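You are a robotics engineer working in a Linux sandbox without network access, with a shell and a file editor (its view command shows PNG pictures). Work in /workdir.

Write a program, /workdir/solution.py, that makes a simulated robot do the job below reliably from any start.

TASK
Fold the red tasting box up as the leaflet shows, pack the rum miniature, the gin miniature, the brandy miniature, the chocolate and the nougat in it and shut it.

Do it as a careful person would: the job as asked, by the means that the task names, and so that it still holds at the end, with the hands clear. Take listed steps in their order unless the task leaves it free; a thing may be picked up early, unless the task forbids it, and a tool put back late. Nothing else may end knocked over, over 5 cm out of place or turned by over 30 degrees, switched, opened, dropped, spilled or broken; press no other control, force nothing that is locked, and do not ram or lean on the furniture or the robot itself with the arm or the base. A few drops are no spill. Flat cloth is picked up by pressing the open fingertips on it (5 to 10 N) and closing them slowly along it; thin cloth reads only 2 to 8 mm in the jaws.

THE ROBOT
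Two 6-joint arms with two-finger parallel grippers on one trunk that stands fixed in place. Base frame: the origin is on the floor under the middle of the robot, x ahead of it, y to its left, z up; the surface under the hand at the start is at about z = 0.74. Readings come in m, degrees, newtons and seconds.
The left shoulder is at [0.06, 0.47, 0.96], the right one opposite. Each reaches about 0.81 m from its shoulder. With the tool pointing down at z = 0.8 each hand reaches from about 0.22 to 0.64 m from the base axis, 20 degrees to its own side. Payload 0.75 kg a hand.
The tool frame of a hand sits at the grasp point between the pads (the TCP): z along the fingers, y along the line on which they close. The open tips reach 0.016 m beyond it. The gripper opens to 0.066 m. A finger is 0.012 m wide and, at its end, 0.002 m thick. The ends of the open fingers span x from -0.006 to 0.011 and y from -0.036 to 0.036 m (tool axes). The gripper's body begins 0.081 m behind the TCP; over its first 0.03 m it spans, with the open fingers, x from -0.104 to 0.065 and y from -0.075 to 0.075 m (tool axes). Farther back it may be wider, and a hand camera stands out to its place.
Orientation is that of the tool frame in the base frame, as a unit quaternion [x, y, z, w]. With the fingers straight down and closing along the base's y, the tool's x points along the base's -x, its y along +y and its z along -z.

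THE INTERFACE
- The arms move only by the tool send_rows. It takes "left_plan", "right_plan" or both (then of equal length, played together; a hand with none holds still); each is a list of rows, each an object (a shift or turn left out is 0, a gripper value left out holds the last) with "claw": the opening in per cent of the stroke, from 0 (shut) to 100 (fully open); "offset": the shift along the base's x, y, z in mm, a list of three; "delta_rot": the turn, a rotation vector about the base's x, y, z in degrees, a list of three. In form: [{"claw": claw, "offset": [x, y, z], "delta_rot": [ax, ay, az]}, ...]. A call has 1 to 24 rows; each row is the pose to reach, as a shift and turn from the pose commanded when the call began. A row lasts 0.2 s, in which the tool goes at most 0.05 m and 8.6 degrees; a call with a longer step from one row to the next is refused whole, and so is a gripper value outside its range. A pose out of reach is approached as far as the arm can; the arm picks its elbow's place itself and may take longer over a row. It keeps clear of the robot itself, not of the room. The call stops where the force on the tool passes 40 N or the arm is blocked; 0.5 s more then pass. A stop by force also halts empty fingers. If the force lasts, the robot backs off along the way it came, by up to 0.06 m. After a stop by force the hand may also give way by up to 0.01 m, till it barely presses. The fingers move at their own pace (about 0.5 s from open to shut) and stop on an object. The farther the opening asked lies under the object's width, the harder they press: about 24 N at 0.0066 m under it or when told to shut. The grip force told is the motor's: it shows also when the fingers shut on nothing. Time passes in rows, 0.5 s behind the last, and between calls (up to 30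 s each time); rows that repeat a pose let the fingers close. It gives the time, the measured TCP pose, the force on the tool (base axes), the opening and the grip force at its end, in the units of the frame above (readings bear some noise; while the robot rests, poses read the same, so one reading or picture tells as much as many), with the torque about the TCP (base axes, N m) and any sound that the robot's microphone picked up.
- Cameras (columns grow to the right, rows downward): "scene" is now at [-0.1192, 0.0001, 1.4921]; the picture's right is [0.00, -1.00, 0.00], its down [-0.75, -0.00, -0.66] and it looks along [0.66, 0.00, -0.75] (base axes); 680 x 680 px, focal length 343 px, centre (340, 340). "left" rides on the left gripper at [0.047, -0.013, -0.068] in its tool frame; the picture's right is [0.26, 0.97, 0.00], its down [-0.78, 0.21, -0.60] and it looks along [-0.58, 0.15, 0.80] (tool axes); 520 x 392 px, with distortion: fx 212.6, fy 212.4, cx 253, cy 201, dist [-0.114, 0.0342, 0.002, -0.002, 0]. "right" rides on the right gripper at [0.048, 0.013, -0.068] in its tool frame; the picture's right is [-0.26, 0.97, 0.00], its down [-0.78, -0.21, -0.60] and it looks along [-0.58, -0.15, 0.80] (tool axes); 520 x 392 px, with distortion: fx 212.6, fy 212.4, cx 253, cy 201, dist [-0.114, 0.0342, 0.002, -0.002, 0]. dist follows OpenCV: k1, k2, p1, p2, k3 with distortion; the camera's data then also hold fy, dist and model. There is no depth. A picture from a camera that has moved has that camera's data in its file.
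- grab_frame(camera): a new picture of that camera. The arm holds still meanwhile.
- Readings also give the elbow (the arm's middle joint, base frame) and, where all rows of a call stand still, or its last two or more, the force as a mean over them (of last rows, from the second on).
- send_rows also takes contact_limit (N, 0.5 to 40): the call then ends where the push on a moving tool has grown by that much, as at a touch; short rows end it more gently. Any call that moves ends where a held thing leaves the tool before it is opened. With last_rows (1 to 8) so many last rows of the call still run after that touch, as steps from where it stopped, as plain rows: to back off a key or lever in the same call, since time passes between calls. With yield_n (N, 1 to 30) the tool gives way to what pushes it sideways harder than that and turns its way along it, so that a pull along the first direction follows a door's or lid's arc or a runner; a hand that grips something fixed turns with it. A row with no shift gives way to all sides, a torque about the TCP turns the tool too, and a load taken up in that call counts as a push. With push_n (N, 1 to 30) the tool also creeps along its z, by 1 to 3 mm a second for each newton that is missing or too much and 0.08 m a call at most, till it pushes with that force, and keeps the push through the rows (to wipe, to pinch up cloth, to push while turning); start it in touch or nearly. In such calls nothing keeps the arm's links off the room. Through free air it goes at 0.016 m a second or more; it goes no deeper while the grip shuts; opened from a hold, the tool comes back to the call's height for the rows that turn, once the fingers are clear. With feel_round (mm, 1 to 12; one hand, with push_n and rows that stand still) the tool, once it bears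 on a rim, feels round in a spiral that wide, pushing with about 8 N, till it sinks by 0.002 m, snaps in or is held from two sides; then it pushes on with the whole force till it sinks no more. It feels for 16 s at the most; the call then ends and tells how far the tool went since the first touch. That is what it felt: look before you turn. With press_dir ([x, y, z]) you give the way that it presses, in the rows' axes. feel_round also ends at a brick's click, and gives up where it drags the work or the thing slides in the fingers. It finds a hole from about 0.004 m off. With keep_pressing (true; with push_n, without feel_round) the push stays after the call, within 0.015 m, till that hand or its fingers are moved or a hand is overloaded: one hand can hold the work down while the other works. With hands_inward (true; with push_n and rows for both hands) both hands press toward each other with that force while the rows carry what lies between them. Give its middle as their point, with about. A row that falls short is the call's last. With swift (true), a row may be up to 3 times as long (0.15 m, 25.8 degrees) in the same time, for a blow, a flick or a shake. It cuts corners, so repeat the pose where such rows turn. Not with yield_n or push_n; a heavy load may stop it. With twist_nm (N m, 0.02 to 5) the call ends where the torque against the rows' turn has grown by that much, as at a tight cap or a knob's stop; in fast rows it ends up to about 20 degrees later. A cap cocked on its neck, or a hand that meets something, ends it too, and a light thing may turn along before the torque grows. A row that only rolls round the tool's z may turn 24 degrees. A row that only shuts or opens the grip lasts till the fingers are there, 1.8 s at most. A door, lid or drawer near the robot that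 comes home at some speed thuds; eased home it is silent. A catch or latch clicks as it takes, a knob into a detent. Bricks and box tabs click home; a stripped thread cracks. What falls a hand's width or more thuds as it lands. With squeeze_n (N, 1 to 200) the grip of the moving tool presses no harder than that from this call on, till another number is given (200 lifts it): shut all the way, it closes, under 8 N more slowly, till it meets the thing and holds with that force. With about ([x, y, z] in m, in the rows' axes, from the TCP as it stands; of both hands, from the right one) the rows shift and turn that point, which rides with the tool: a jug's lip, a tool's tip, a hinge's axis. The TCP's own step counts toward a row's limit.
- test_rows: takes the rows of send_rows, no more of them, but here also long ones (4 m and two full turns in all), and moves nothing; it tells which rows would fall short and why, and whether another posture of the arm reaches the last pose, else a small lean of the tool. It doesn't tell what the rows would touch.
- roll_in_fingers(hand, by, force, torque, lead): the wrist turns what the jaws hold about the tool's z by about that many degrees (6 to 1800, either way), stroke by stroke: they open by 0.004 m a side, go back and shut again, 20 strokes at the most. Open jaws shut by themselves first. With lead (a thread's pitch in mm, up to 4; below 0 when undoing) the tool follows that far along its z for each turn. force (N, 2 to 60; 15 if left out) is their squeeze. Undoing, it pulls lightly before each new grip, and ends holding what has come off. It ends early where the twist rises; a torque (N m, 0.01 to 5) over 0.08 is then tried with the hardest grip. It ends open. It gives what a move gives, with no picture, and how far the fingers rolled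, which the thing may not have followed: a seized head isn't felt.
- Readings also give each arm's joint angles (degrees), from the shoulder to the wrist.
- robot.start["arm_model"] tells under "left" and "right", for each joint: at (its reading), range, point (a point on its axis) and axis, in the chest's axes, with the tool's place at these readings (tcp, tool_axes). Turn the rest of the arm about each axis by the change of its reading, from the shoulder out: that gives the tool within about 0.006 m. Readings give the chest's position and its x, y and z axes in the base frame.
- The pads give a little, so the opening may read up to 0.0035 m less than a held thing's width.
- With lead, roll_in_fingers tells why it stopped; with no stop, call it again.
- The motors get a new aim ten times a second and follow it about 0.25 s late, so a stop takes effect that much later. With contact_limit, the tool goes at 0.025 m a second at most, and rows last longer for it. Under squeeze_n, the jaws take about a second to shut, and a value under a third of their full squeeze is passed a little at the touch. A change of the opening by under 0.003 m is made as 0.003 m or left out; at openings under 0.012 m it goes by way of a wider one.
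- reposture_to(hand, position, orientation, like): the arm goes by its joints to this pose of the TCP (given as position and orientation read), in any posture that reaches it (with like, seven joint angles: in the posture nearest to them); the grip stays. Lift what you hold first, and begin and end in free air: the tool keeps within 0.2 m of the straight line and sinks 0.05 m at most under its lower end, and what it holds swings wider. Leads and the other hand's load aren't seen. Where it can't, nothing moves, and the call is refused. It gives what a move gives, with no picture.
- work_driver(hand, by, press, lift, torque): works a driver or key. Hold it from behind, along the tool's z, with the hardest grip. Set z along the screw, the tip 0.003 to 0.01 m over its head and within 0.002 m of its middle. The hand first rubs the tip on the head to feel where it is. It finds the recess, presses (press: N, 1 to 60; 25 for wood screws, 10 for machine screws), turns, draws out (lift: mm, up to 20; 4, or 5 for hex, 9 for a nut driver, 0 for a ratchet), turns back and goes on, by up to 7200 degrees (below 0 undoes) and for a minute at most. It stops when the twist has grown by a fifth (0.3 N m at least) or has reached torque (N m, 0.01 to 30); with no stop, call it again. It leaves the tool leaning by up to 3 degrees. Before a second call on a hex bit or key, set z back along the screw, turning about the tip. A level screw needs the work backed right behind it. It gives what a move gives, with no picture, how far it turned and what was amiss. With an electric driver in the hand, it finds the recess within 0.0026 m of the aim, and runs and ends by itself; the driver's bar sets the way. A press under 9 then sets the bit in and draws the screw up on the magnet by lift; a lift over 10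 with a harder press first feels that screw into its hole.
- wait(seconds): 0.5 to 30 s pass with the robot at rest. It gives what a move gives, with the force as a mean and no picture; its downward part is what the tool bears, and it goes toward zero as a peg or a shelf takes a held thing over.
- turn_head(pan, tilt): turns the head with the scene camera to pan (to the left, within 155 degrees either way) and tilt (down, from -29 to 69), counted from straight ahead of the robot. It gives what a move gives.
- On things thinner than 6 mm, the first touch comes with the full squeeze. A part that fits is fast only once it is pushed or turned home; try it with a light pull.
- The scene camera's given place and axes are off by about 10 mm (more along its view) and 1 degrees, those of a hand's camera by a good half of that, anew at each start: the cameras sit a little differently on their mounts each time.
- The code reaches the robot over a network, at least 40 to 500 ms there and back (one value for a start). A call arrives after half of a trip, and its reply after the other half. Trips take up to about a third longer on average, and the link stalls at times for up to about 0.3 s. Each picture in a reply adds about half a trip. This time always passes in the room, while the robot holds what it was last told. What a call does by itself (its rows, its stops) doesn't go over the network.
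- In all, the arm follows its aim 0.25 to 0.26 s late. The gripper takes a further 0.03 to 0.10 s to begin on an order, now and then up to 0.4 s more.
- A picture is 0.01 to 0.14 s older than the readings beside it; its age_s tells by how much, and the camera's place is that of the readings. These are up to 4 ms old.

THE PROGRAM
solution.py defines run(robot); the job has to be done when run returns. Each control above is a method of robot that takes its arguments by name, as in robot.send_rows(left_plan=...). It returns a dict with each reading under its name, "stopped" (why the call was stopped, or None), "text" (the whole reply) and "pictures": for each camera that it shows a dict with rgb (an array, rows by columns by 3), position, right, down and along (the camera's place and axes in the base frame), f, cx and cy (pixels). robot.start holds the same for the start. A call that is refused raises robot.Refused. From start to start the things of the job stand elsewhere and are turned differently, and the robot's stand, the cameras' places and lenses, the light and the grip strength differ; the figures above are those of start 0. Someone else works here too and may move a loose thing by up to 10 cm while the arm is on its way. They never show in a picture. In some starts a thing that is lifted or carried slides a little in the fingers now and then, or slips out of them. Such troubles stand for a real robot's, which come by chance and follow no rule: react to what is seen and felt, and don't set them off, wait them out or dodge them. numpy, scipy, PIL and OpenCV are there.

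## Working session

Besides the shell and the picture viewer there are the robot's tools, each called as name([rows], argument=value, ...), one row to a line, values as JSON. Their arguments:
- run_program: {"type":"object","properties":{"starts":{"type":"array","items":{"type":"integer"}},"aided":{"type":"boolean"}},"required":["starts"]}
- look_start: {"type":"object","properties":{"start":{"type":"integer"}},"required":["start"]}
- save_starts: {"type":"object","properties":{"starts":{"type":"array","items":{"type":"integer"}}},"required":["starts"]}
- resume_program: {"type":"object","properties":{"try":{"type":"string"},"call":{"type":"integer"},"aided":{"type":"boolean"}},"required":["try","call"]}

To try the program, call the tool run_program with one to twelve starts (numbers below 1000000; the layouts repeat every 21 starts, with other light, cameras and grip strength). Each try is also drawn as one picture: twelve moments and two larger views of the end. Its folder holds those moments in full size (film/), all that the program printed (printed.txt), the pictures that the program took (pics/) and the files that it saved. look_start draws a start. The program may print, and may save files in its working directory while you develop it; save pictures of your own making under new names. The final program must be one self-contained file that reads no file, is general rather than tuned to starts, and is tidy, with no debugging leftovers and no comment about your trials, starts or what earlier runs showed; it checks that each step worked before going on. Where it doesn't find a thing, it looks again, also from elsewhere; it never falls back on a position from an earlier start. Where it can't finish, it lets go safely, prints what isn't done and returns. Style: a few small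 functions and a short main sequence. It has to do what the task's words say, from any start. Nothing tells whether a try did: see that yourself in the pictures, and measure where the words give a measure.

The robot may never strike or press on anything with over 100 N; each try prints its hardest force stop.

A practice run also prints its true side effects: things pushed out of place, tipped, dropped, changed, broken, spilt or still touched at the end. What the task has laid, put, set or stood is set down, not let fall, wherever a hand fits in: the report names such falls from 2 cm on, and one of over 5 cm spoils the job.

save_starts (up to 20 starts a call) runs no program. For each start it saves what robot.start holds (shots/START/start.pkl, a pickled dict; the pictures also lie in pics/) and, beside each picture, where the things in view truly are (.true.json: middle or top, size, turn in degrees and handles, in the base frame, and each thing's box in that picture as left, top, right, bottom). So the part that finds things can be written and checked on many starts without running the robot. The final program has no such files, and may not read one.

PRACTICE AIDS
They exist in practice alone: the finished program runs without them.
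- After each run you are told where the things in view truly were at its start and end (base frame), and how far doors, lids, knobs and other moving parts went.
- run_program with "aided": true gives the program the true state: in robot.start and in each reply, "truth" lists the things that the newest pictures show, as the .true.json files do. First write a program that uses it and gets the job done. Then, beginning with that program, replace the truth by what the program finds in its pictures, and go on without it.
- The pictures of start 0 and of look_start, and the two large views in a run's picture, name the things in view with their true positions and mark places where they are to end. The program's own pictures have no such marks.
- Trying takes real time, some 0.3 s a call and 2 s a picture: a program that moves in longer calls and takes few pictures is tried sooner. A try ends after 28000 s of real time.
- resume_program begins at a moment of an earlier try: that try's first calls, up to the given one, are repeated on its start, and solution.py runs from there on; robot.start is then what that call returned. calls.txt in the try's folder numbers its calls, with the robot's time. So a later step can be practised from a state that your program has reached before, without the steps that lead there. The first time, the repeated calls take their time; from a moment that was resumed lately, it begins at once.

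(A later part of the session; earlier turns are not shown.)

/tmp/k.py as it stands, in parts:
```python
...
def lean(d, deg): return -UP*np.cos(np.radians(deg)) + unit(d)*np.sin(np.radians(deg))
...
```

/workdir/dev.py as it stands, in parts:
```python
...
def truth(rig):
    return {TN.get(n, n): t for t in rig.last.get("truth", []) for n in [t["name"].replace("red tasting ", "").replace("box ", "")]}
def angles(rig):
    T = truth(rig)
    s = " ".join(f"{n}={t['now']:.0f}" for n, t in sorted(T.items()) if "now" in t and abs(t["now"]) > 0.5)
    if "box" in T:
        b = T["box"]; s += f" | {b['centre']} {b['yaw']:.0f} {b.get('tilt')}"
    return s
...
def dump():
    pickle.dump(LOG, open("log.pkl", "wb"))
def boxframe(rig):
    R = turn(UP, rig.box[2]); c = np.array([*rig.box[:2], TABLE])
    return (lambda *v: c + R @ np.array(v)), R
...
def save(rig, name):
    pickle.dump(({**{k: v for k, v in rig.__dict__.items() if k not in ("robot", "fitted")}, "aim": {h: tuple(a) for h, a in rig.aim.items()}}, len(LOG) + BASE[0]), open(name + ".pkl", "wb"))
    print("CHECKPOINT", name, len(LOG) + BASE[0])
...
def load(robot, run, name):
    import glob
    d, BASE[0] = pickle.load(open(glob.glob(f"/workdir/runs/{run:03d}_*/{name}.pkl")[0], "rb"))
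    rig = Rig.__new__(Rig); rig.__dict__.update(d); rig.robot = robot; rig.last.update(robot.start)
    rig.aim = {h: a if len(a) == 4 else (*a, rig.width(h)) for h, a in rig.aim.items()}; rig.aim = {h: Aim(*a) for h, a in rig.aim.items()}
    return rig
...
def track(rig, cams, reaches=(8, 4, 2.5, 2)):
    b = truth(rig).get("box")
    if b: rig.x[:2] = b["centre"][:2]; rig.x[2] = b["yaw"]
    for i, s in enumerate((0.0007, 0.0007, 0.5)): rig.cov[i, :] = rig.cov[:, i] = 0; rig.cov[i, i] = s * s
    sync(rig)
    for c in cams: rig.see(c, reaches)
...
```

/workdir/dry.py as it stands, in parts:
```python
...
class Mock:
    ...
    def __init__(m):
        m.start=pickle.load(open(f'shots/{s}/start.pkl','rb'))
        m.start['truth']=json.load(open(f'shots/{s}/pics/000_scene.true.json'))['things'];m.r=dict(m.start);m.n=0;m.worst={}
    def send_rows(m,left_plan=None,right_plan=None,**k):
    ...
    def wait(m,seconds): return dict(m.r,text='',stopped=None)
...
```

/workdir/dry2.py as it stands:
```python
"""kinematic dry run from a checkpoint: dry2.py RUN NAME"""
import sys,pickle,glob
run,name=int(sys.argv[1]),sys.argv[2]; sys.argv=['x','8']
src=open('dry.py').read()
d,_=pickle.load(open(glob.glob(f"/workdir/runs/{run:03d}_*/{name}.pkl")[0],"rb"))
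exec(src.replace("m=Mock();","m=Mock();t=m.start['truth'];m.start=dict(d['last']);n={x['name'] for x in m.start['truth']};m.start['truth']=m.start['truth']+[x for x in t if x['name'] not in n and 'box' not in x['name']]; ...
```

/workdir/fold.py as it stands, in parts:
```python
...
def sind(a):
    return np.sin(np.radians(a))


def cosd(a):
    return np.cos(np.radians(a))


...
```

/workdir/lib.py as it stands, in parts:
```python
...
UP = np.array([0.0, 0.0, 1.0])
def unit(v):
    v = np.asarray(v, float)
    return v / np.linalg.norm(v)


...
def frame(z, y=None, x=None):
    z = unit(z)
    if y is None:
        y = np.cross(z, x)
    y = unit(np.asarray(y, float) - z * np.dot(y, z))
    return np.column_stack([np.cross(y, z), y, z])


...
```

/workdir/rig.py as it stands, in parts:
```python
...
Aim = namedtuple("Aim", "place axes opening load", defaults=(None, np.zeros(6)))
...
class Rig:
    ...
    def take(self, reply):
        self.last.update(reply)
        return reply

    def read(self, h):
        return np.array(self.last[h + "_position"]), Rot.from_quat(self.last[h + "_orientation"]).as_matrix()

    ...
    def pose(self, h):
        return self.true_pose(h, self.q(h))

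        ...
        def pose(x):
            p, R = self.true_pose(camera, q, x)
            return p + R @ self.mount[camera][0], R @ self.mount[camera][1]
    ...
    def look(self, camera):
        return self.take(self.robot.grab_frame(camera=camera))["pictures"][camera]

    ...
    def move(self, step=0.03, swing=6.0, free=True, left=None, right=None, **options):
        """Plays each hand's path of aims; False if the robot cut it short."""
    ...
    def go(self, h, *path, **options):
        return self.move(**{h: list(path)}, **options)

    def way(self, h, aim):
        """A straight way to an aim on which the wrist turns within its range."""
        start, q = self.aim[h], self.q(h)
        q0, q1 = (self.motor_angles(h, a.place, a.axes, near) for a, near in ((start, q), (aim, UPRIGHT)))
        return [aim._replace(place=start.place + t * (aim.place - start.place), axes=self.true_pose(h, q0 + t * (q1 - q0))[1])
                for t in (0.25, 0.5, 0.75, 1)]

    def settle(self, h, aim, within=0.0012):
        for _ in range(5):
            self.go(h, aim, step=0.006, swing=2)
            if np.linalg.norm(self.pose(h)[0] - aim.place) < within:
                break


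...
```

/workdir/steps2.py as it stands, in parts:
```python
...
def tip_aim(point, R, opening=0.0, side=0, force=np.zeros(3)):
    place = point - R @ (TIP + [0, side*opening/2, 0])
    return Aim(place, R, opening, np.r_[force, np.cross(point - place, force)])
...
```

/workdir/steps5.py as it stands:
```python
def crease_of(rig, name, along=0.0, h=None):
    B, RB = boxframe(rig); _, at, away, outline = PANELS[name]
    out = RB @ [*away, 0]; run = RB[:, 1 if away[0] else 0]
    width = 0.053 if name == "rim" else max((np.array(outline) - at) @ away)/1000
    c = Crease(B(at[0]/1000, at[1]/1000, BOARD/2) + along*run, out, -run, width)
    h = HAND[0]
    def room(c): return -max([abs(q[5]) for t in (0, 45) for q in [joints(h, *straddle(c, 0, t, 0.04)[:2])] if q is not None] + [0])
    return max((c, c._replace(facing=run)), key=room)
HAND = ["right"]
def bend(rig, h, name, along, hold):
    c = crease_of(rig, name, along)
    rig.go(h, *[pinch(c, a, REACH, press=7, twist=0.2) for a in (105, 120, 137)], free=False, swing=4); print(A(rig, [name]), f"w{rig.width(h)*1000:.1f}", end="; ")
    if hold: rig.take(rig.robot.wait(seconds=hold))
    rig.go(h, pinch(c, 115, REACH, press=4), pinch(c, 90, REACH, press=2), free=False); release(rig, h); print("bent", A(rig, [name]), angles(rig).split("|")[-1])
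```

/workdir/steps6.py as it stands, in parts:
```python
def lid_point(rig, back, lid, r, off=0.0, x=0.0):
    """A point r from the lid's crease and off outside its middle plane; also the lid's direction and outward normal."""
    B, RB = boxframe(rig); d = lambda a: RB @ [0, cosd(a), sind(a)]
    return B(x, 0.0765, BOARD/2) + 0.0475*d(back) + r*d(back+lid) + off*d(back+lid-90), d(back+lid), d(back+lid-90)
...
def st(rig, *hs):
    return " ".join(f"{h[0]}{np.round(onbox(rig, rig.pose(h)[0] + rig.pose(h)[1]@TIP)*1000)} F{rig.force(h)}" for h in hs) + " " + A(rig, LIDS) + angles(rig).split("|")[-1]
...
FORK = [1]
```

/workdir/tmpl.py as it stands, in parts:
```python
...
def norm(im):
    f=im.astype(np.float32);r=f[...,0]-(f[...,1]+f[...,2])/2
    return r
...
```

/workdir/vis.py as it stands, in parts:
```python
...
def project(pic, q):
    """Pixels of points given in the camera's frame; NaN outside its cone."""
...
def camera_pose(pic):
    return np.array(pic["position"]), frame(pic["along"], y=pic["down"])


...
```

resume_program(try="061_start8", call=548, aided=true)

```text
start 8: the program crashed; ended at 1141 s after 45 calls; force stops 0; side effects: tasting box lid is still touched; picture: runs/062_start8/film.png
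truly, at the start (base frame, m): red tasting box middle [0.461, -0.058, 0.741], turned 7.0 degrees; rum miniature middle [0.403, -0.472, 0.75], turned -166.0 degrees; red tasting box inside top [0.46, -0.056, 0.743], turned 7.0 degrees; gin miniature middle [0.594, -0.274, 0.75], turned -63.0 degrees; brandy miniature middle [0.32, -0.268, 0.75], turned 177.0 degrees; chocolate middle [0.566, 0.335, 0.749], turned 4.0 degrees; nougat middle [0.46, 0.41, 0.749], turned 108.0 degrees; red tasting box left front ear middle [0.348, -0.175, 0.741], turned to -0.0 degrees (shut 90.0, open 0.0); red tasting box left back ear middle [0.324, 0.026, 0.741], turned to 0.0 degrees (shut 90.0, open 0.0); red tasting box left lid wing middle [0.322, 0.126, 0.741], turned to 0.0 degrees (shut 90.0, open 0.0); red tasting box inner wall middle [0.479, -0.212, 0.741], turned to -0.0 degrees (shut 90.0, open 0.0); red tasting box wall top middle [0.476, -0.185, 0.741], turned to -0.0 degrees (shut 90.0, open 0.0); red tasting box back wall middle [0.449, 0.042, 0.741], turned to -0.0 degrees (shut 90.0, open 0.0); red tasting box lid middle [0.437, 0.137, 0.741], turned to 0.0 degrees (shut 90.0, open 0.0); red tasting box front wall middle [0.473, -0.158, 0.741], turned to -0.0 degrees (shut 90.0, open 0.0); red tasting box left side middle [0.336, -0.073, 0.741], turned to 0.0 degrees (shut 90.0, open 0.0)
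truly, at the end (base frame, m): red tasting box middle [0.466, -0.007, 0.741], turned -1.0 degrees; chocolate middle [0.515, 0.046, 0.752], turned -1.0 degrees; nougat middle [0.424, 0.047, 0.752], turned 180.0 degrees; red tasting box lid middle [0.466, -0.001, 0.788], turned to 92.1 degrees (shut 90.0, open 0.0); red tasting box lid flap middle [0.466, -0.083, 0.803], turned to -58.9 degrees (shut 90.0, open 0.0); red tasting box wall top middle [0.466, -0.08, 0.79], turned to 88.8 degrees (shut 90.0, open 0.0); red tasting box inner wall middle [0.466, -0.076, 0.766], turned to 90.3 degrees (shut 90.0, open 0.0); red tasting box front wall middle [0.466, -0.084, 0.766], turned to 89.3 degrees (shut 90.0, open 0.0); red tasting box left lid wing middle [0.369, -0.003, 0.77], turned to 87.7 degrees (shut 90.0, open 0.0); red tasting box left side middle [0.365, -0.006, 0.766], turned to 89.3 degrees (shut 90.0, open 0.0); red tasting box back wall middle [0.467, 0.07, 0.766], turned to 89.2 degrees (shut 90.0, open 0.0); red tasting box left back ear middle [0.392, 0.067, 0.766], turned to 89.5 degrees (shut 90.0, open 0.0); red tasting box right lid wing middle [0.564, -0.005, 0.77], turned to 87.7 degrees (shut 90.0, open 0.0); red tasting box right side middle [0.568, -0.008, 0.766], turned to 89.3 degrees (shut 90.0, open 0.0); red tasting box right back ear middle [0.542, 0.066, 0.766], turned to 89.5 degrees (shut 90.0, open 0.0); tasting box leaflet middle [0.799, 0.128, 0.873], turned -103.0 degrees
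truly, parts that move: red tasting box left front ear turns from 90 (shut) to 0 (open) degrees: -0 at the start, -0 to -0 on the way, -0 at the end; red tasting box left back ear turns from 90 (shut) to 0 (open) degrees: 0 at the start, 0 to 90.1 on the way, 89.5 at the end; red tasting box left lid wing turns from 90 (shut) to 0 (open) degrees: 0 at the start, 0 to 118.2 on the way, 87.7 at the end; red tasting box inner wall turns from 90 (shut) to 0 (open) degrees: -0 at the start, -0 to 102.5 on the way, 90.3 at the end; red tasting box wall top turns from 90 (shut) to 0 (open) degrees: -0 at the start, -0 to 88.9 on the way, 88.8 at the end; red tasting box back wall turns from 90 (shut) to 0 (open) degrees: -0 at the start, -0.1 to 90.5 on the way, 89.2 at the end; red tasting box lid turns from 90 (shut) to 0 (open) degrees: 0 at the start, 0 to 92.1 on the way, 92.1 at the end; red tasting box front wall turns from 90 (shut) to 0 (open) degrees: -0 at the start, -0 to 90.5 on the way, 89.3 at the end
/43/81/101/118/89/89 [0.371, -0.008, 0.741] -1 0
l[-62. -10. 111.] F[-5.2  7.9  3.2] r[110. -31. 100.] F[ 4.5 -3.3  1.8] -/48/82/99/118/-/90 [0.372, -0.007, 0.741] -1 0
l[-62. -17.  98.] F[-6.   8.7  4.8] r[111. -40.  83.] F[ 5.2 -1.9 -0.6] -/56/83/95/118/-/90 [0.372, -0.006, 0.741] 0 0
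l[-65. -19.  95.] F[ 0.5 -1.1  2.9] -/56/82/87/95/-/90 [0.371, -0.004, 0.741] 1 0
CHECKPOINT b 577
l[ -4. -12.  78.] F[-6.5  6.4  2.1] 90/73/82/-/87/-/90 [0.441, -0.002, 0.741] -2 0
CHECKPOINT c 584
l[-68. -13.  78.] F[-6.2  7.6  2.2] r[  3. -63.  81.] F[-4.6 -7.5  3.6] 86/78/81/-/87/-/89 [0.445, 0.0, 0.741] -1 0
l[-14. -26.  81.] F[-13.3  11.4  13.8] r[  9. -67.  76.] F[ 2.7 -1.6  3.2] 86/79/80/87/87/-/89 [0.459, -0.003, 0.741] -1 0
l[ -9. -27.  81.] F[-12.1  13.2  21.1] r[ 11. -68.  76.] F[-1.9 -7.8 12.6] 86/79/79/87/87/-/89 [0.462, -0.004, 0.741] -1 0
l[ -6. -29.  81.] F[-9.7  7.9 18. ] 86/79/78/87/87/-/89 [0.465, -0.006, 0.741] -1 0
CHECKPOINT d 589
l[ -3. -29.  58.] F[-9.4  8.2 11.4] 89/88/22/88/88/-/90 [0.466, -0.007, 0.741] -1 0
l[ -2. -30.  55.] F[-1.9  2.2 23.6] 90/89/2/88/88/-/90 [0.466, -0.007, 0.741] -1 0
l[ -3. -30.  55.] F[-6.8  7.1 25.9] 90/89/-22/88/88/-/90 [0.466, -0.007, 0.741] -1 0
Traceback (most recent call last):
  File "solution.py", line 907, in run
    rig.take(robot.wait(seconds=3)); unhold(rig, h); rig.take(robot.wait(seconds=3)); rig.look("scene"); print(angles(rig)); dump()
                                     ~~~~~~^^^^^^^^
  File "solution.py", line 635, in unhold
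    p, R = rig.pose(h); rig.go(h, Aim(p+UP*0.002, R), Aim(p+UP*0.10, R), free=False)
                        ~~~~~~^^^^^^^^^^^^^^^^^^^^^^^^^^^^^^^^^^^^^^^^^^^^^^^^^^^^^^
  File "solution.py", line 443, in go
    return self.move(**{h: list(path)}, **options)
           ~~~~~~~~~^^^^^^^^^^^^^^^^^^^^^^^^^^^^^^
  File "solution.py", line 433, in move
    plans = {h: self.rows(h, path, step, swing) for h, path in zip(HANDS, (left, right)) if path}
                ~~~~~~~~~^^^^^^^^^^^^^^^^^^^^^^
  File "solution.py", line 400, in rows
    q = self.motor_angles(h, place, spun(t * rv) @ last.axes, q0)
  File "solution.py", line 385, in motor_angles
    raise Failed(f"the {h} hand can't reach {np.round(p, 3)}")
<run_path>.Failed: the left hand can't reach [ 0.437 -0.032  0.908]
```

```bash
cd /workdir
head -9 runs/062_start8/printed.txt | cut -c1-200; ls runs/062_start8/pics | grep png | tail -6 | tr '\n' ' '; python3 sheet.py 62 3 0.8 scene@-6: 220,230,440,396
```

```text
l[-86. 188.  84.] F[-0.6  0.4 -1.6] -/0/81/-/81/86/- [0.366, 0.002, 0.741] 0 0
l[-83. 147. 136.] F[-0.7  1.5 -3.3] 62/2/81/-/81/-/- [0.366, 0.002, 0.741] 0 0
l[-78.  67. 154.] F[-2.3  5.   1. ] 90/7/81/-/81/-/- [0.366, 0.002, 0.741] 0 0
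l[-74.  40. 150.] F[-2.4  5.1 -0.4] 90/22/81/-/81/-/- [0.366, 0.002, 0.741] 0 0
l[-70.   6. 131.] F[-2.9  6.9  1.2] 90/33/81/-/94/-/90 [0.367, 0.0, 0.741] 0 0
CHECKPOINT a 565
l[-66.   8. 131.] F[-4.3  2.6  0.4] r[108. -11. 128.] F[11.1  3.9 -1.7] -/33/81/102/112/90/90 [0.371, -0.008, 0.741] -1 0
l[-63.   1. 121.] F[-3.7  7.2  2.3] r[108. -21. 115.] F[ 2.4 -2.5  3.4] -/43/81/101/118/89/89 [0.371, -0.008, 0.741] -1 0
l[-62. -10. 111.] F[-5.2  7.9  3.2] r[110. -31. 100.] F[ 4.5 -3.3  1.8] -/48/82/99/118/-/90 [0.372, -0.007, 0.741] -1 0
620_scene.png 630_scene.png 637_scene.png 649_scene.png 656_scene.png 661_scene.png 
```

View /workdir/v/a.png

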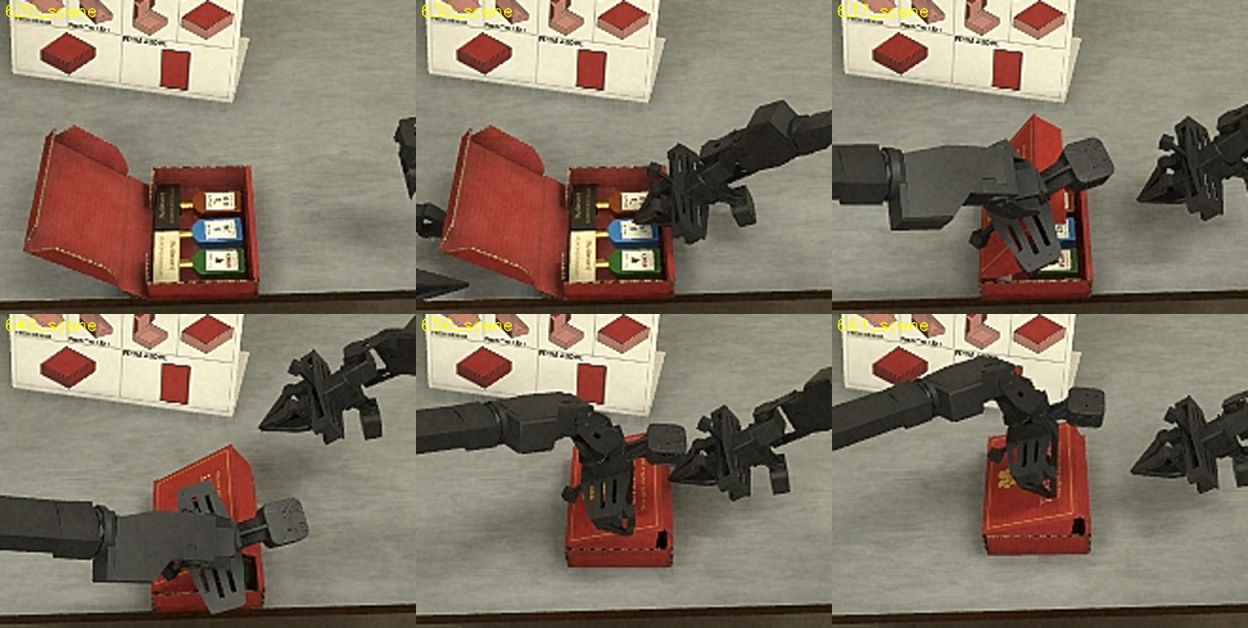

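```bash
cd /workdir && cat >> steps6.py <<'E'
def corner(rig, lid, flap, x, a=0.022, b=0.02, gap=0.0, f=0.0, push=0.0, tilt=None, w=None):
    """Fork over the lid's front edge: one fingertip on the lid, the other on the flap."""
    B, RB = boxframe(rig); X, Y = RB[:,0], RB[:,1]; p, d, n = lid_point(rig, 90, lid, 0.1443, 0, x)
    u, m = d*cosd(flap) - n*sind(flap), n*cosd(flap) + d*sind(flap)
    top, low = p - a*d + (0.0015+gap)*n, p + b*u + (0.0015+gap)*m
    y = unit(top - low) if tilt is None else Y*cosd(tilt) + UP*sind(tilt)
    R = frame(np.cross(y, X), x=-X)
    return tip_aim(top, R, np.linalg.norm(top - low) if w is None else w, np.sign(R[:,1]@y), -f*n + push*Y)
def backstop(rig, x, gap=0.0, up=0.0, f=0.0):
    B, RB = boxframe(rig); R = frame(lean(-RB[:,1], 25), x=-RB[:,1])
    return tip_aim(B(x, 0.078+0.005+gap, 0.036+up), R, 0.05, 0, -f*RB[:,1])
E
cat > e46.py <<'E'
def run(robot):
    rig = load(robot, 62, "b"); track(rig, []); h, g = "left", "right"; x0 = 0.03; L = 56
    B, RB = boxframe(rig); X, Y = RB[:,0], RB[:,1]
    a = corner(rig, L, 81, x0, gap=0.006)
    rig.go(g, *rig.way(g, Aim(a.place - 0.06*a.axes[:,2], a.axes, a.opening))); rig.settle(g, a, 0.002)
    rig.go(g, corner(rig, L+2, 78, x0, f=2), step=0.004, free=False); print(st(rig, g))
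    p, R = rig.pose(h); rig.go(h, Aim(p + 0.04*UP + 0.03*Y, R), free=False); print(st(rig, g))
    rig.go(h, *rig.way(h, backstop(rig, x0, 0.03, 0.08)), backstop(rig, x0, 0.02)); rig.look("scene"); track(rig, [])
    rig.settle(h, backstop(rig, x0, 0.004), 0.002); rig.go(h, backstop(rig, x0), free=False); print(st(rig, h, g)); save(rig, "a")
    rig.go(g, corner(rig, 64, 81, x0, f=2), step=0.006, free=False); print(st(rig, g))
    rig.move(right=[corner(rig, 66, 112, x0, f=2, push=4)]*4, left=[backstop(rig, x0, f=4)], step=0.004, free=False); print(st(rig, h, g))
    for l, fl in ((71, 110), (76, 106), (79, 102)):
        rig.go(g, corner(rig, l, fl, x0, b=0.018, f=3, push=4), step=0.004, free=False); print(st(rig, g))
    rig.look("scene"); save(rig, "b")
    rig.move(right=[corner(rig, 80, 95, x0, f=4, tilt=15, w=0.035), corner(rig, 80, 95, x0, f=4, tilt=0, w=0.045)], left=[backstop(rig, x0)], step=0.004, free=False); print(st(rig, g))
    for l, f in ((85, 5), (90, 6), (90, 12), (90, 20)):
        rig.go(g, corner(rig, l, 90, x0, f=f, tilt=0, w=0.045), step=0.004, free=False); print(st(rig, g))
    rig.take(robot.wait(seconds=3)); save(rig, "c"); rig.go(h, backstop(rig, x0, 0.03), backstop(rig, x0, 0.12, 0.1))
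    p, R = rig.pose(g); rig.go(g, Aim(p+0.002*UP, R), Aim(p+0.05*UP, R), Aim(p+0.08*UP-0.12*Y, R), free=False, step=0.01); print(st(rig, g)); rig.take(robot.wait(seconds=10)); rig.look("scene"); print(angles(rig)); dump()
E
./mk steps.py steps2.py steps3.py steps5.py steps6.py e46.py && python3 dry2.py 62 b 2>&1 | cut -c1-200 | grep -E '!!|dry|Fail|Err'
```

```text
dry ok 28 calls
```

resume_program(try="062_start8", call=577, aided=true)

```text
start 8: the program ran to its end; ended at 1180 s after 33 calls; force stops 0; side effects: none; picture: runs/063_start8/film.png
truly, at the start (base frame, m): red tasting box middle [0.461, -0.058, 0.741], turned 7.0 degrees; rum miniature middle [0.403, -0.472, 0.75], turned -166.0 degrees; red tasting box inside top [0.46, -0.056, 0.743], turned 7.0 degrees; gin miniature middle [0.594, -0.274, 0.75], turned -63.0 degrees; brandy miniature middle [0.32, -0.268, 0.75], turned 177.0 degrees; chocolate middle [0.566, 0.335, 0.749], turned 4.0 degrees; nougat middle [0.46, 0.41, 0.749], turned 108.0 degrees; red tasting box left front ear middle [0.348, -0.175, 0.741], turned to -0.0 degrees (shut 90.0, open 0.0); red tasting box left back ear middle [0.324, 0.026, 0.741], turned to 0.0 degrees (shut 90.0, open 0.0); red tasting box left lid wing middle [0.322, 0.126, 0.741], turned to 0.0 degrees (shut 90.0, open 0.0); red tasting box inner wall middle [0.479, -0.212, 0.741], turned to -0.0 degrees (shut 90.0, open 0.0); red tasting box wall top middle [0.476, -0.185, 0.741], turned to -0.0 degrees (shut 90.0, open 0.0); red tasting box back wall middle [0.449, 0.042, 0.741], turned to -0.0 degrees (shut 90.0, open 0.0); red tasting box lid middle [0.437, 0.137, 0.741], turned to 0.0 degrees (shut 90.0, open 0.0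); red tasting box front wall middle [0.473, -0.158, 0.741], turned to -0.0 degrees (shut 90.0, open 0.0); red tasting box left side middle [0.336, -0.073, 0.741], turned to 0.0 degrees (shut 90.0, open 0.0)
truly, at the end (base frame, m): red tasting box middle [0.372, -0.004, 0.741], turned 0.0 degrees; rum miniature middle [0.427, -0.018, 0.753], turned 0.0 degrees; gin miniature middle [0.373, -0.017, 0.753], turned 1.0 degrees; chocolate middle [0.423, 0.048, 0.752], turned 0.0 degrees; nougat middle [0.331, 0.049, 0.752], turned 180.0 degrees; red tasting box wall top middle [0.372, -0.077, 0.79], turned to 88.8 degrees (shut 90.0, open 0.0); red tasting box front wall middle [0.372, -0.081, 0.766], turned to 89.4 degrees (shut 90.0, open 0.0); red tasting box inner wall middle [0.372, -0.073, 0.766], turned to 90.3 degrees (shut 90.0, open 0.0); red tasting box lid flap middle [0.372, -0.07, 0.763], turned to 88.0 degrees (shut 90.0, open 0.0); red tasting box back wall middle [0.373, 0.073, 0.766], turned to 90.4 degrees (shut 90.0, open 0.0); red tasting box right back ear middle [0.447, 0.069, 0.766], turned to 89.9 degrees (shut 90.0, open 0.0); red tasting box lid middle [0.372, 0.001, 0.786], turned to 92.2 degrees (shut 90.0, open 0.0); red tasting box right lid wing middle [0.47, -0.002, 0.768], turned to 87.8 degrees (shut 90.0, open 0.0); red tasting box right side middle [0.474, -0.004, 0.766], turned to 89.5 degrees (shut 90.0, open 0.0); red tasting box left side middle [0.271, -0.003, 0.766], turned to 89.5 degrees (shut 90.0, open 0.0); tasting box leaflet middle [0.799, 0.128, 0.873], turned -103.0 degrees
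truly, parts that move: red tasting box left front ear turns from 90 (shut) to 0 (open) degrees: -0 at the start, -0 to -0 on the way, -0 at the end; red tasting box left back ear turns from 90 (shut) to 0 (open) degrees: 0 at the start, 0 to 90.1 on the way, 90 at the end; red tasting box left lid wing turns from 90 (shut) to 0 (open) degrees: 0 at the start, 0 to 118.2 on the way, 87.8 at the end; red tasting box inner wall turns from 90 (shut) to 0 (open) degrees: -0 at the start, -0 to 102.5 on the way, 90.3 at the end; red tasting box wall top turns from 90 (shut) to 0 (open) degrees: -0 at the start, -0 to 88.9 on the way, 88.8 at the end; red tasting box back wall turns from 90 (shut) to 0 (open) degrees: -0 at the start, -0 to 90.5 on the way, 90.4 at the end; red tasting box lid turns from 90 (shut) to 0 (open) degrees: 0 at the start, 0 to 92.2 on the way, 92.2 at the end; red tasting box front wall turns from 90 (shut) to 0 (open) degrees: -0 at the start, -0 to 90.5 on the way, 89.4 at the end
r[ 32. -43. 112.] F[2.  2.8 0.4] -/58/82/87/88/90/- [0.371, -0.004, 0.741] 1 0
r[ 32. -44. 112.] F[2.1 2.2 0.7] -/58/82/87/87/90/- [0.372, -0.004, 0.741] 0 0
l[27. 87. 31.] F[-1.1  1.8 -0.4] r[ 32. -44. 112.] F[0.9 2.2 0. ] -/58/82/87/87/90/- [0.372, -0.004, 0.741] 0 0
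CHECKPOINT a 594
r[ 31. -46. 107.] F[ 4.4  7.9 -0.3] -/60/82/87/87/90/- [0.372, -0.004, 0.741] 0 0
l[24. 82. 32.] F[ 0.1  1.9 -1.2] r[ 33. -43. 102.] F[ 2.2  1.7 -0.7] -/65/105/87/87/90/- [0.372, -0.004, 0.741] 0 0
r[ 33. -48.  88.] F[ 0.6 -0.5  4. ] -/72/103/87/87/89/- [0.372, -0.004, 0.741] 0 0
r[ 33. -51.  77.] F[1.4 0.1 2.3] -/76/103/87/87/90/- [0.372, -0.004, 0.741] 0 0
r[ 32. -52.  69.] F[ 0.4 -0.1  3. ] -/79/103/87/87/90/- [0.372, -0.004, 0.741] 0 0
CHECKPOINT b 600
r[ 31. -64.  74.] F[-3.8 -4.3  0.7] 90/79/96/87/87/90/- [0.372, -0.004, 0.741] 0 0
r[ 31. -68.  62.] F[0.5 1.6 2.2] 90/84/95/88/88/90/- [0.372, -0.004, 0.741] 0 0
r[ 30. -70.  50.] F[1.1 1.3 3.2] 90/90/91/88/88/90/- [0.372, -0.004, 0.741] 0 0
r[ 30. -71.  45.] F[0.1 0.6 6.2] 90/92/88/88/88/90/- [0.372, -0.004, 0.741] 0 0
r[ 30. -71.  45.] F[ 1.2  4.3 15.4] 90/92/88/88/88/90/- [0.372, -0.004, 0.741] 0 0
CHECKPOINT c 606
r[  37. -189.  131.] F[ 4.6  4.  -1.1] 90/92/88/88/88/90/- [0.372, -0.004, 0.741] 0 0
back=90 flap=88 front=89 hind+=90 inner=90 lid=92 rim=89 side+=90 side-=90 wing+=88 | [0.372, -0.004, 0.741] 0 0
```

```bash
cd /workdir
python3 - <<'E'
import cv2,numpy as np
ims=[]
for s in range(21):
    i=cv2.imread(f'shots/{s}/pics/000_scene.png')[215:445,110:570]; i=cv2.resize(i,None,fx=0.85,fy=0.85,interpolation=cv2.INTER_AREA); cv2.putText(i,str(s),(4,16),0,0.6,(0,255,255),2); ims.append(i)
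ims+=[ims[0]*0]*3
cv2.imwrite('v/a.png',np.vstack([np.hstack(ims[k:k+4]) for k in range(0,24,4)]))
E
ls runs/061_start8/pics | head -8; cat runs/061_start8/pics/$(ls runs/061_start8/pics | grep right.json | tail -1) | head -c 900; nproc
```

```text
457_scene.json
457_scene.png
467_scene.json
467_scene.png
472_scene.json
472_scene.png
479_scene.json
479_scene.png
{"position": [0.3229, 0.0224, 0.8961], "right": [0.9806, -0.1937, 0.0312], "down": [-0.1735, -0.7826, 0.5978], "along": [-0.0914, -0.5916, -0.801], "f": 212.6, "cx": 253.0, "cy": 201.0, "fy": 212.4, "dist": [-0.114, 0.0342, 0.002, -0.002, 0], "model": "radial", "age_s": 0.032}2
```

View /workdir/v/a.png

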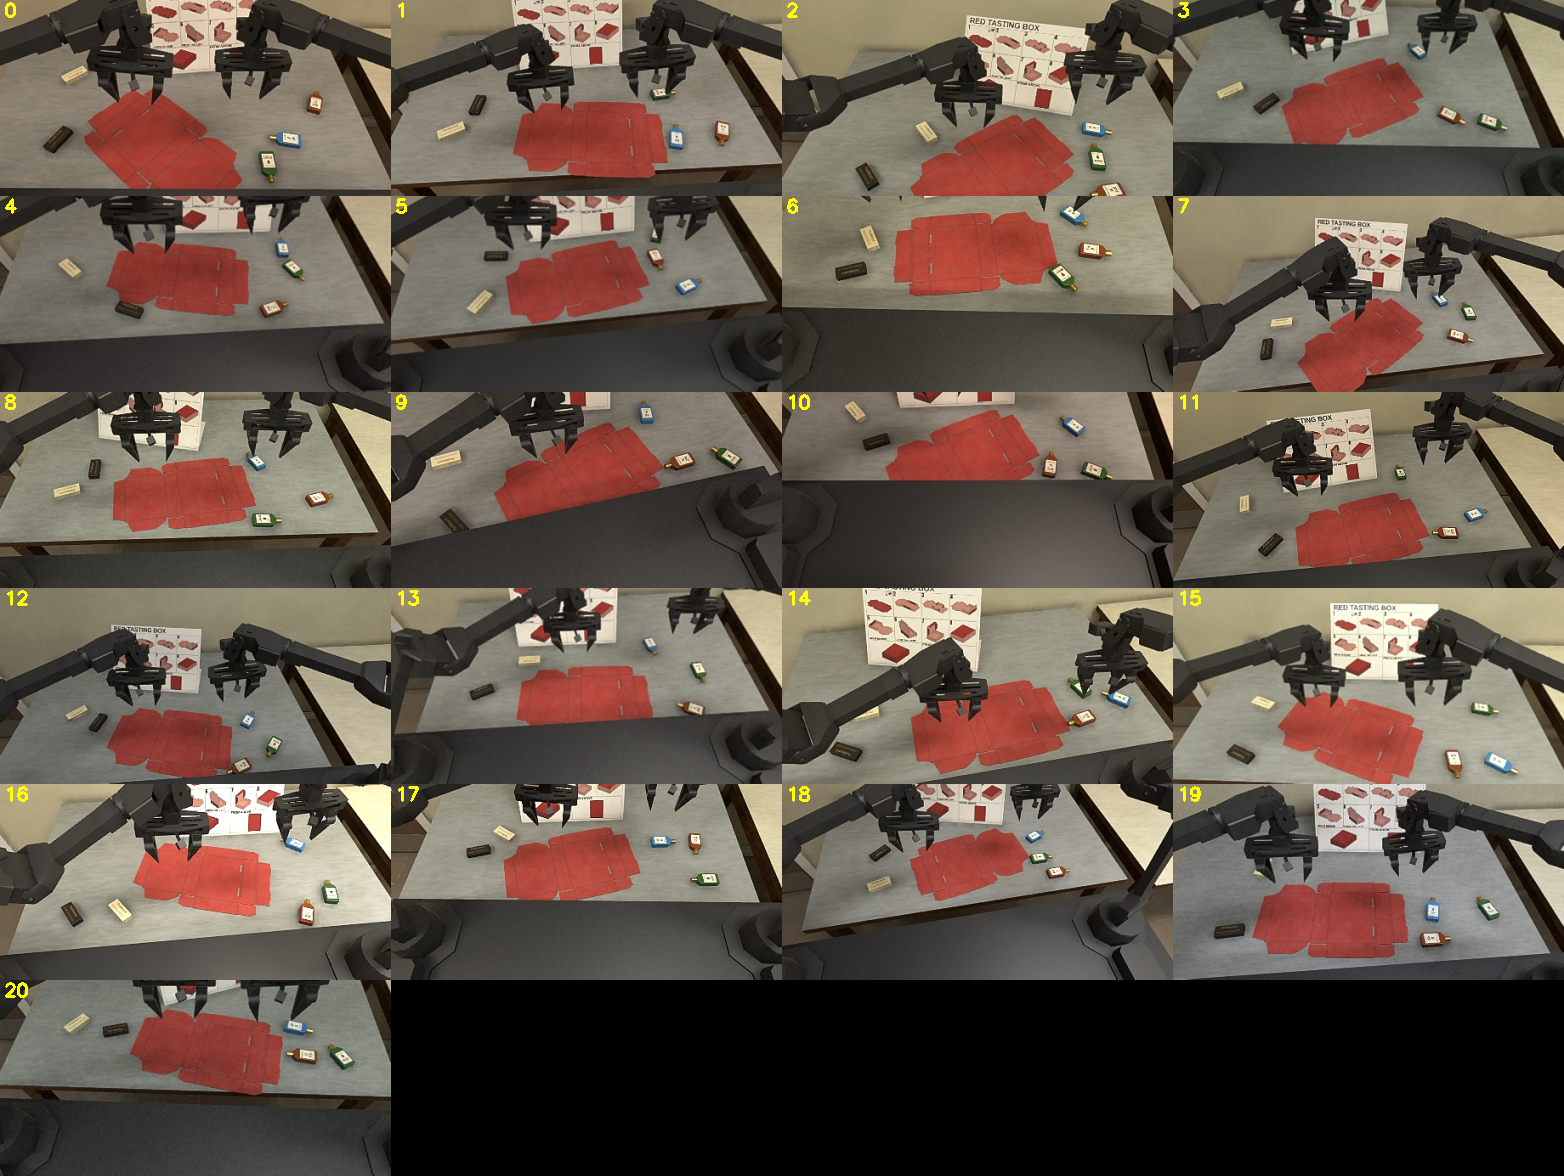

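```bash
cd /workdir && python3 - <<'E'
exec(open('lib.py').read()); exec(open('vis.py').read())
import json,pickle
ims=[]
for s in range(21):
    st=pickle.load(open(f'shots/{s}/start.pkl','rb')); pic=st['pictures']['scene']; c,C=camera_pose(pic)
    T=json.load(open(f'shots/{s}/pics/000_scene.true.json'))['things']
    hid=c[0]+(0.19-c[0])*(c[2]-0.74)/(c[2]-0.833)
    it={t['name'][:3]:t for t in T if 'box' not in t['name']}
    r=max(np.hypot(t['centre'][0]-0.06,abs(t['centre'][1])-0.47) for t in it.values())
    lf=[t for t in T if 'leaflet' in t['name']]
    print(s,np.round(c,2),round(pic['f']),pic['rgb'].shape[:2],'hid %.2f'%hid,'rmax %.3f'%r,'xmin',min(t['centre'][0] for t in it.values()),len(it),'z',sorted({t['foot_top_z'][0] for t in it.values()}),st['head pan, tilt'],np.round(st['left_position'],2),np.round(st['right_position'],2))
    gx,gy=np.meshgrid(np.arange(0.9,0.05,-0.005),np.arange(0.75,-0.75,-0.005),indexing='ij')
    u=project(pic,(np.column_stack([gx.ravel(),gy.ravel(),gx.ravel()*0+0.74])-c)@C).reshape(*gx.shape,2).astype(np.float32)
    im=cv2.remap(pic['rgb'][:,:,::-1].copy(),u,None,cv2.INTER_LINEAR)
    for x in (0.2,0.3,0.6,0.7): im[int(round((0.9-x)/0.005)),::3]=(0,255,255)
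    for y in (-0.5,0,0.5): im[::3,int((0.75-y)/0.005)]=(0,255,255)
    cv2.putText(im,str(s),(4,16),0,0.6,(0,255,255),2); ims.append(im)
ims+=[ims[0]*0]*4
cv2.imwrite('v/a.png',np.vstack([np.hstack(ims[k:k+5]) for k in range(0,25,5)]))
E
```

```text
0 [-0.12  0.    1.49] 343 (680, 680) hid 0.23 rmax 0.588 xmin 0.282 5 z [0.74] [0.1, 49.0] [0.27 0.1  1.05] [ 0.33 -0.13  1.02]
1 [-0.12 -0.    1.49] 326 (680, 680) hid 0.23 rmax 0.535 xmin 0.382 5 z [0.74] [-2.4, 48.4] [0.34 0.08 0.97] [ 0.31 -0.17  1.05]
2 [-0.12  0.    1.5 ] 339 (680, 680) hid 0.23 rmax 0.498 xmin 0.299 5 z [0.74] [2.3, 45.5] [0.35 0.06 0.98] [ 0.36 -0.22  1.06]
3 [-0.13  0.    1.48] 295 (680, 680) hid 0.24 rmax 0.650 xmin 0.304 5 z [0.74] [1.1, 55.4] [0.33 0.12 1.03] [ 0.42 -0.21  0.98]
4 [-0.13 -0.01  1.48] 306 (680, 680) hid 0.24 rmax 0.503 xmin 0.293 5 z [0.74] [-5.0, 57.9] [0.28 0.05 1.06] [ 0.35 -0.23  1.04]
5 [-0.13 -0.01  1.48] 301 (680, 680) hid 0.24 rmax 0.564 xmin 0.356 5 z [0.74] [-7.2, 56.7] [0.34 0.08 1.02] [ 0.35 -0.29  1.  ]
6 [-0.14  0.    1.47] 349 (680, 680) hid 0.24 rmax 0.532 xmin 0.327 5 z [0.74] [2.7, 62.6] [0.36 0.22 1.03] [ 0.38 -0.18  0.98]
7 [-0.12 -0.01  1.5 ] 280 (680, 680) hid 0.23 rmax 0.540 xmin 0.375 5 z [0.74] [-7.7, 45.2] [0.29 0.02 1.04] [ 0.36 -0.22  1.02]
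8 [-0.12 -0.    1.48] 316 (680, 680) hid 0.23 rmax 0.569 xmin 0.32 5 z [0.74] [-1.7, 53.8] [0.34 0.07 1.03] [ 0.36 -0.22  1.02]
9 [-0.14 -0.02  1.47] 336 (680, 680) hid 0.24 rmax 0.459 xmin 0.246 5 z [0.74] [-13.9, 61.8] [ 0.28 -0.05  0.94] [ 0.38 -0.42  1.06]
10 [-0.14 -0.    1.47] 291 (680, 680) hid 0.24 rmax 0.437 xmin 0.246 5 z [0.74] [-0.3, 66.2] [0.28 0.07 1.06] [ 0.44 -0.27  1.  ]
11 [-0.12 -0.01  1.49] 274 (680, 680) hid 0.23 rmax 0.643 xmin 0.306 5 z [0.74] [-5.4, 49.4] [0.33 0.12 1.01] [ 0.38 -0.25  1.05]
12 [-0.11 -0.01  1.5 ] 259 (680, 680) hid 0.23 rmax 0.484 xmin 0.236 5 z [0.74] [-3.6, 44.6] [0.33 0.13 1.04] [ 0.32 -0.15  1.05]
13 [-0.13 -0.01  1.48] 274 (680, 680) hid 0.24 rmax 0.523 xmin 0.243 5 z [0.74] [-4.9, 57.7] [0.35 0.01 0.98] [ 0.41 -0.34  0.97]
14 [-0.12 -0.02  1.49] 334 (680, 680) hid 0.23 rmax 0.486 xmin 0.336 5 z [0.74] [-10.4, 48.6] [ 0.28 -0.04  0.94] [ 0.28 -0.41  0.98]
15 [-0.12  0.    1.5 ] 320 (680, 680) hid 0.23 rmax 0.525 xmin 0.347 5 z [0.74] [1.4, 45.0] [0.38 0.16 0.98] [ 0.33 -0.11  1.05]
16 [-0.13 -0.01  1.48] 300 (680, 680) hid 0.23 rmax 0.529 xmin 0.277 5 z [0.74] [-5.4, 53.8] [ 0.29 -0.    1.04] [ 0.33 -0.3   1.04]
17 [-0.14  0.    1.47] 284 (680, 680) hid 0.24 rmax 0.467 xmin 0.305 5 z [0.74] [1.3, 61.7] [0.34 0.11 1.  ] [ 0.37 -0.19  1.03]
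18 [-0.13 -0.01  1.48] 264 (680, 680) hid 0.24 rmax 0.560 xmin 0.347 5 z [0.74] [-10.9, 57.0] [0.34 0.07 0.99] [ 0.45 -0.31  0.97]
19 [-0.12 -0.01  1.49] 325 (680, 680) hid 0.23 rmax 0.601 xmin 0.287 5 z [0.74] [-4.5, 50.0] [0.33 0.12 1.02] [ 0.37 -0.18  0.98]
20 [-0.13  0.    1.48] 326 (680, 680) hid 0.24 rmax 0.489 xmin 0.404 5 z [0.74] [2.2, 60.6] [0.28 0.07 1.06] [ 0.26 -0.12  1.07]
```

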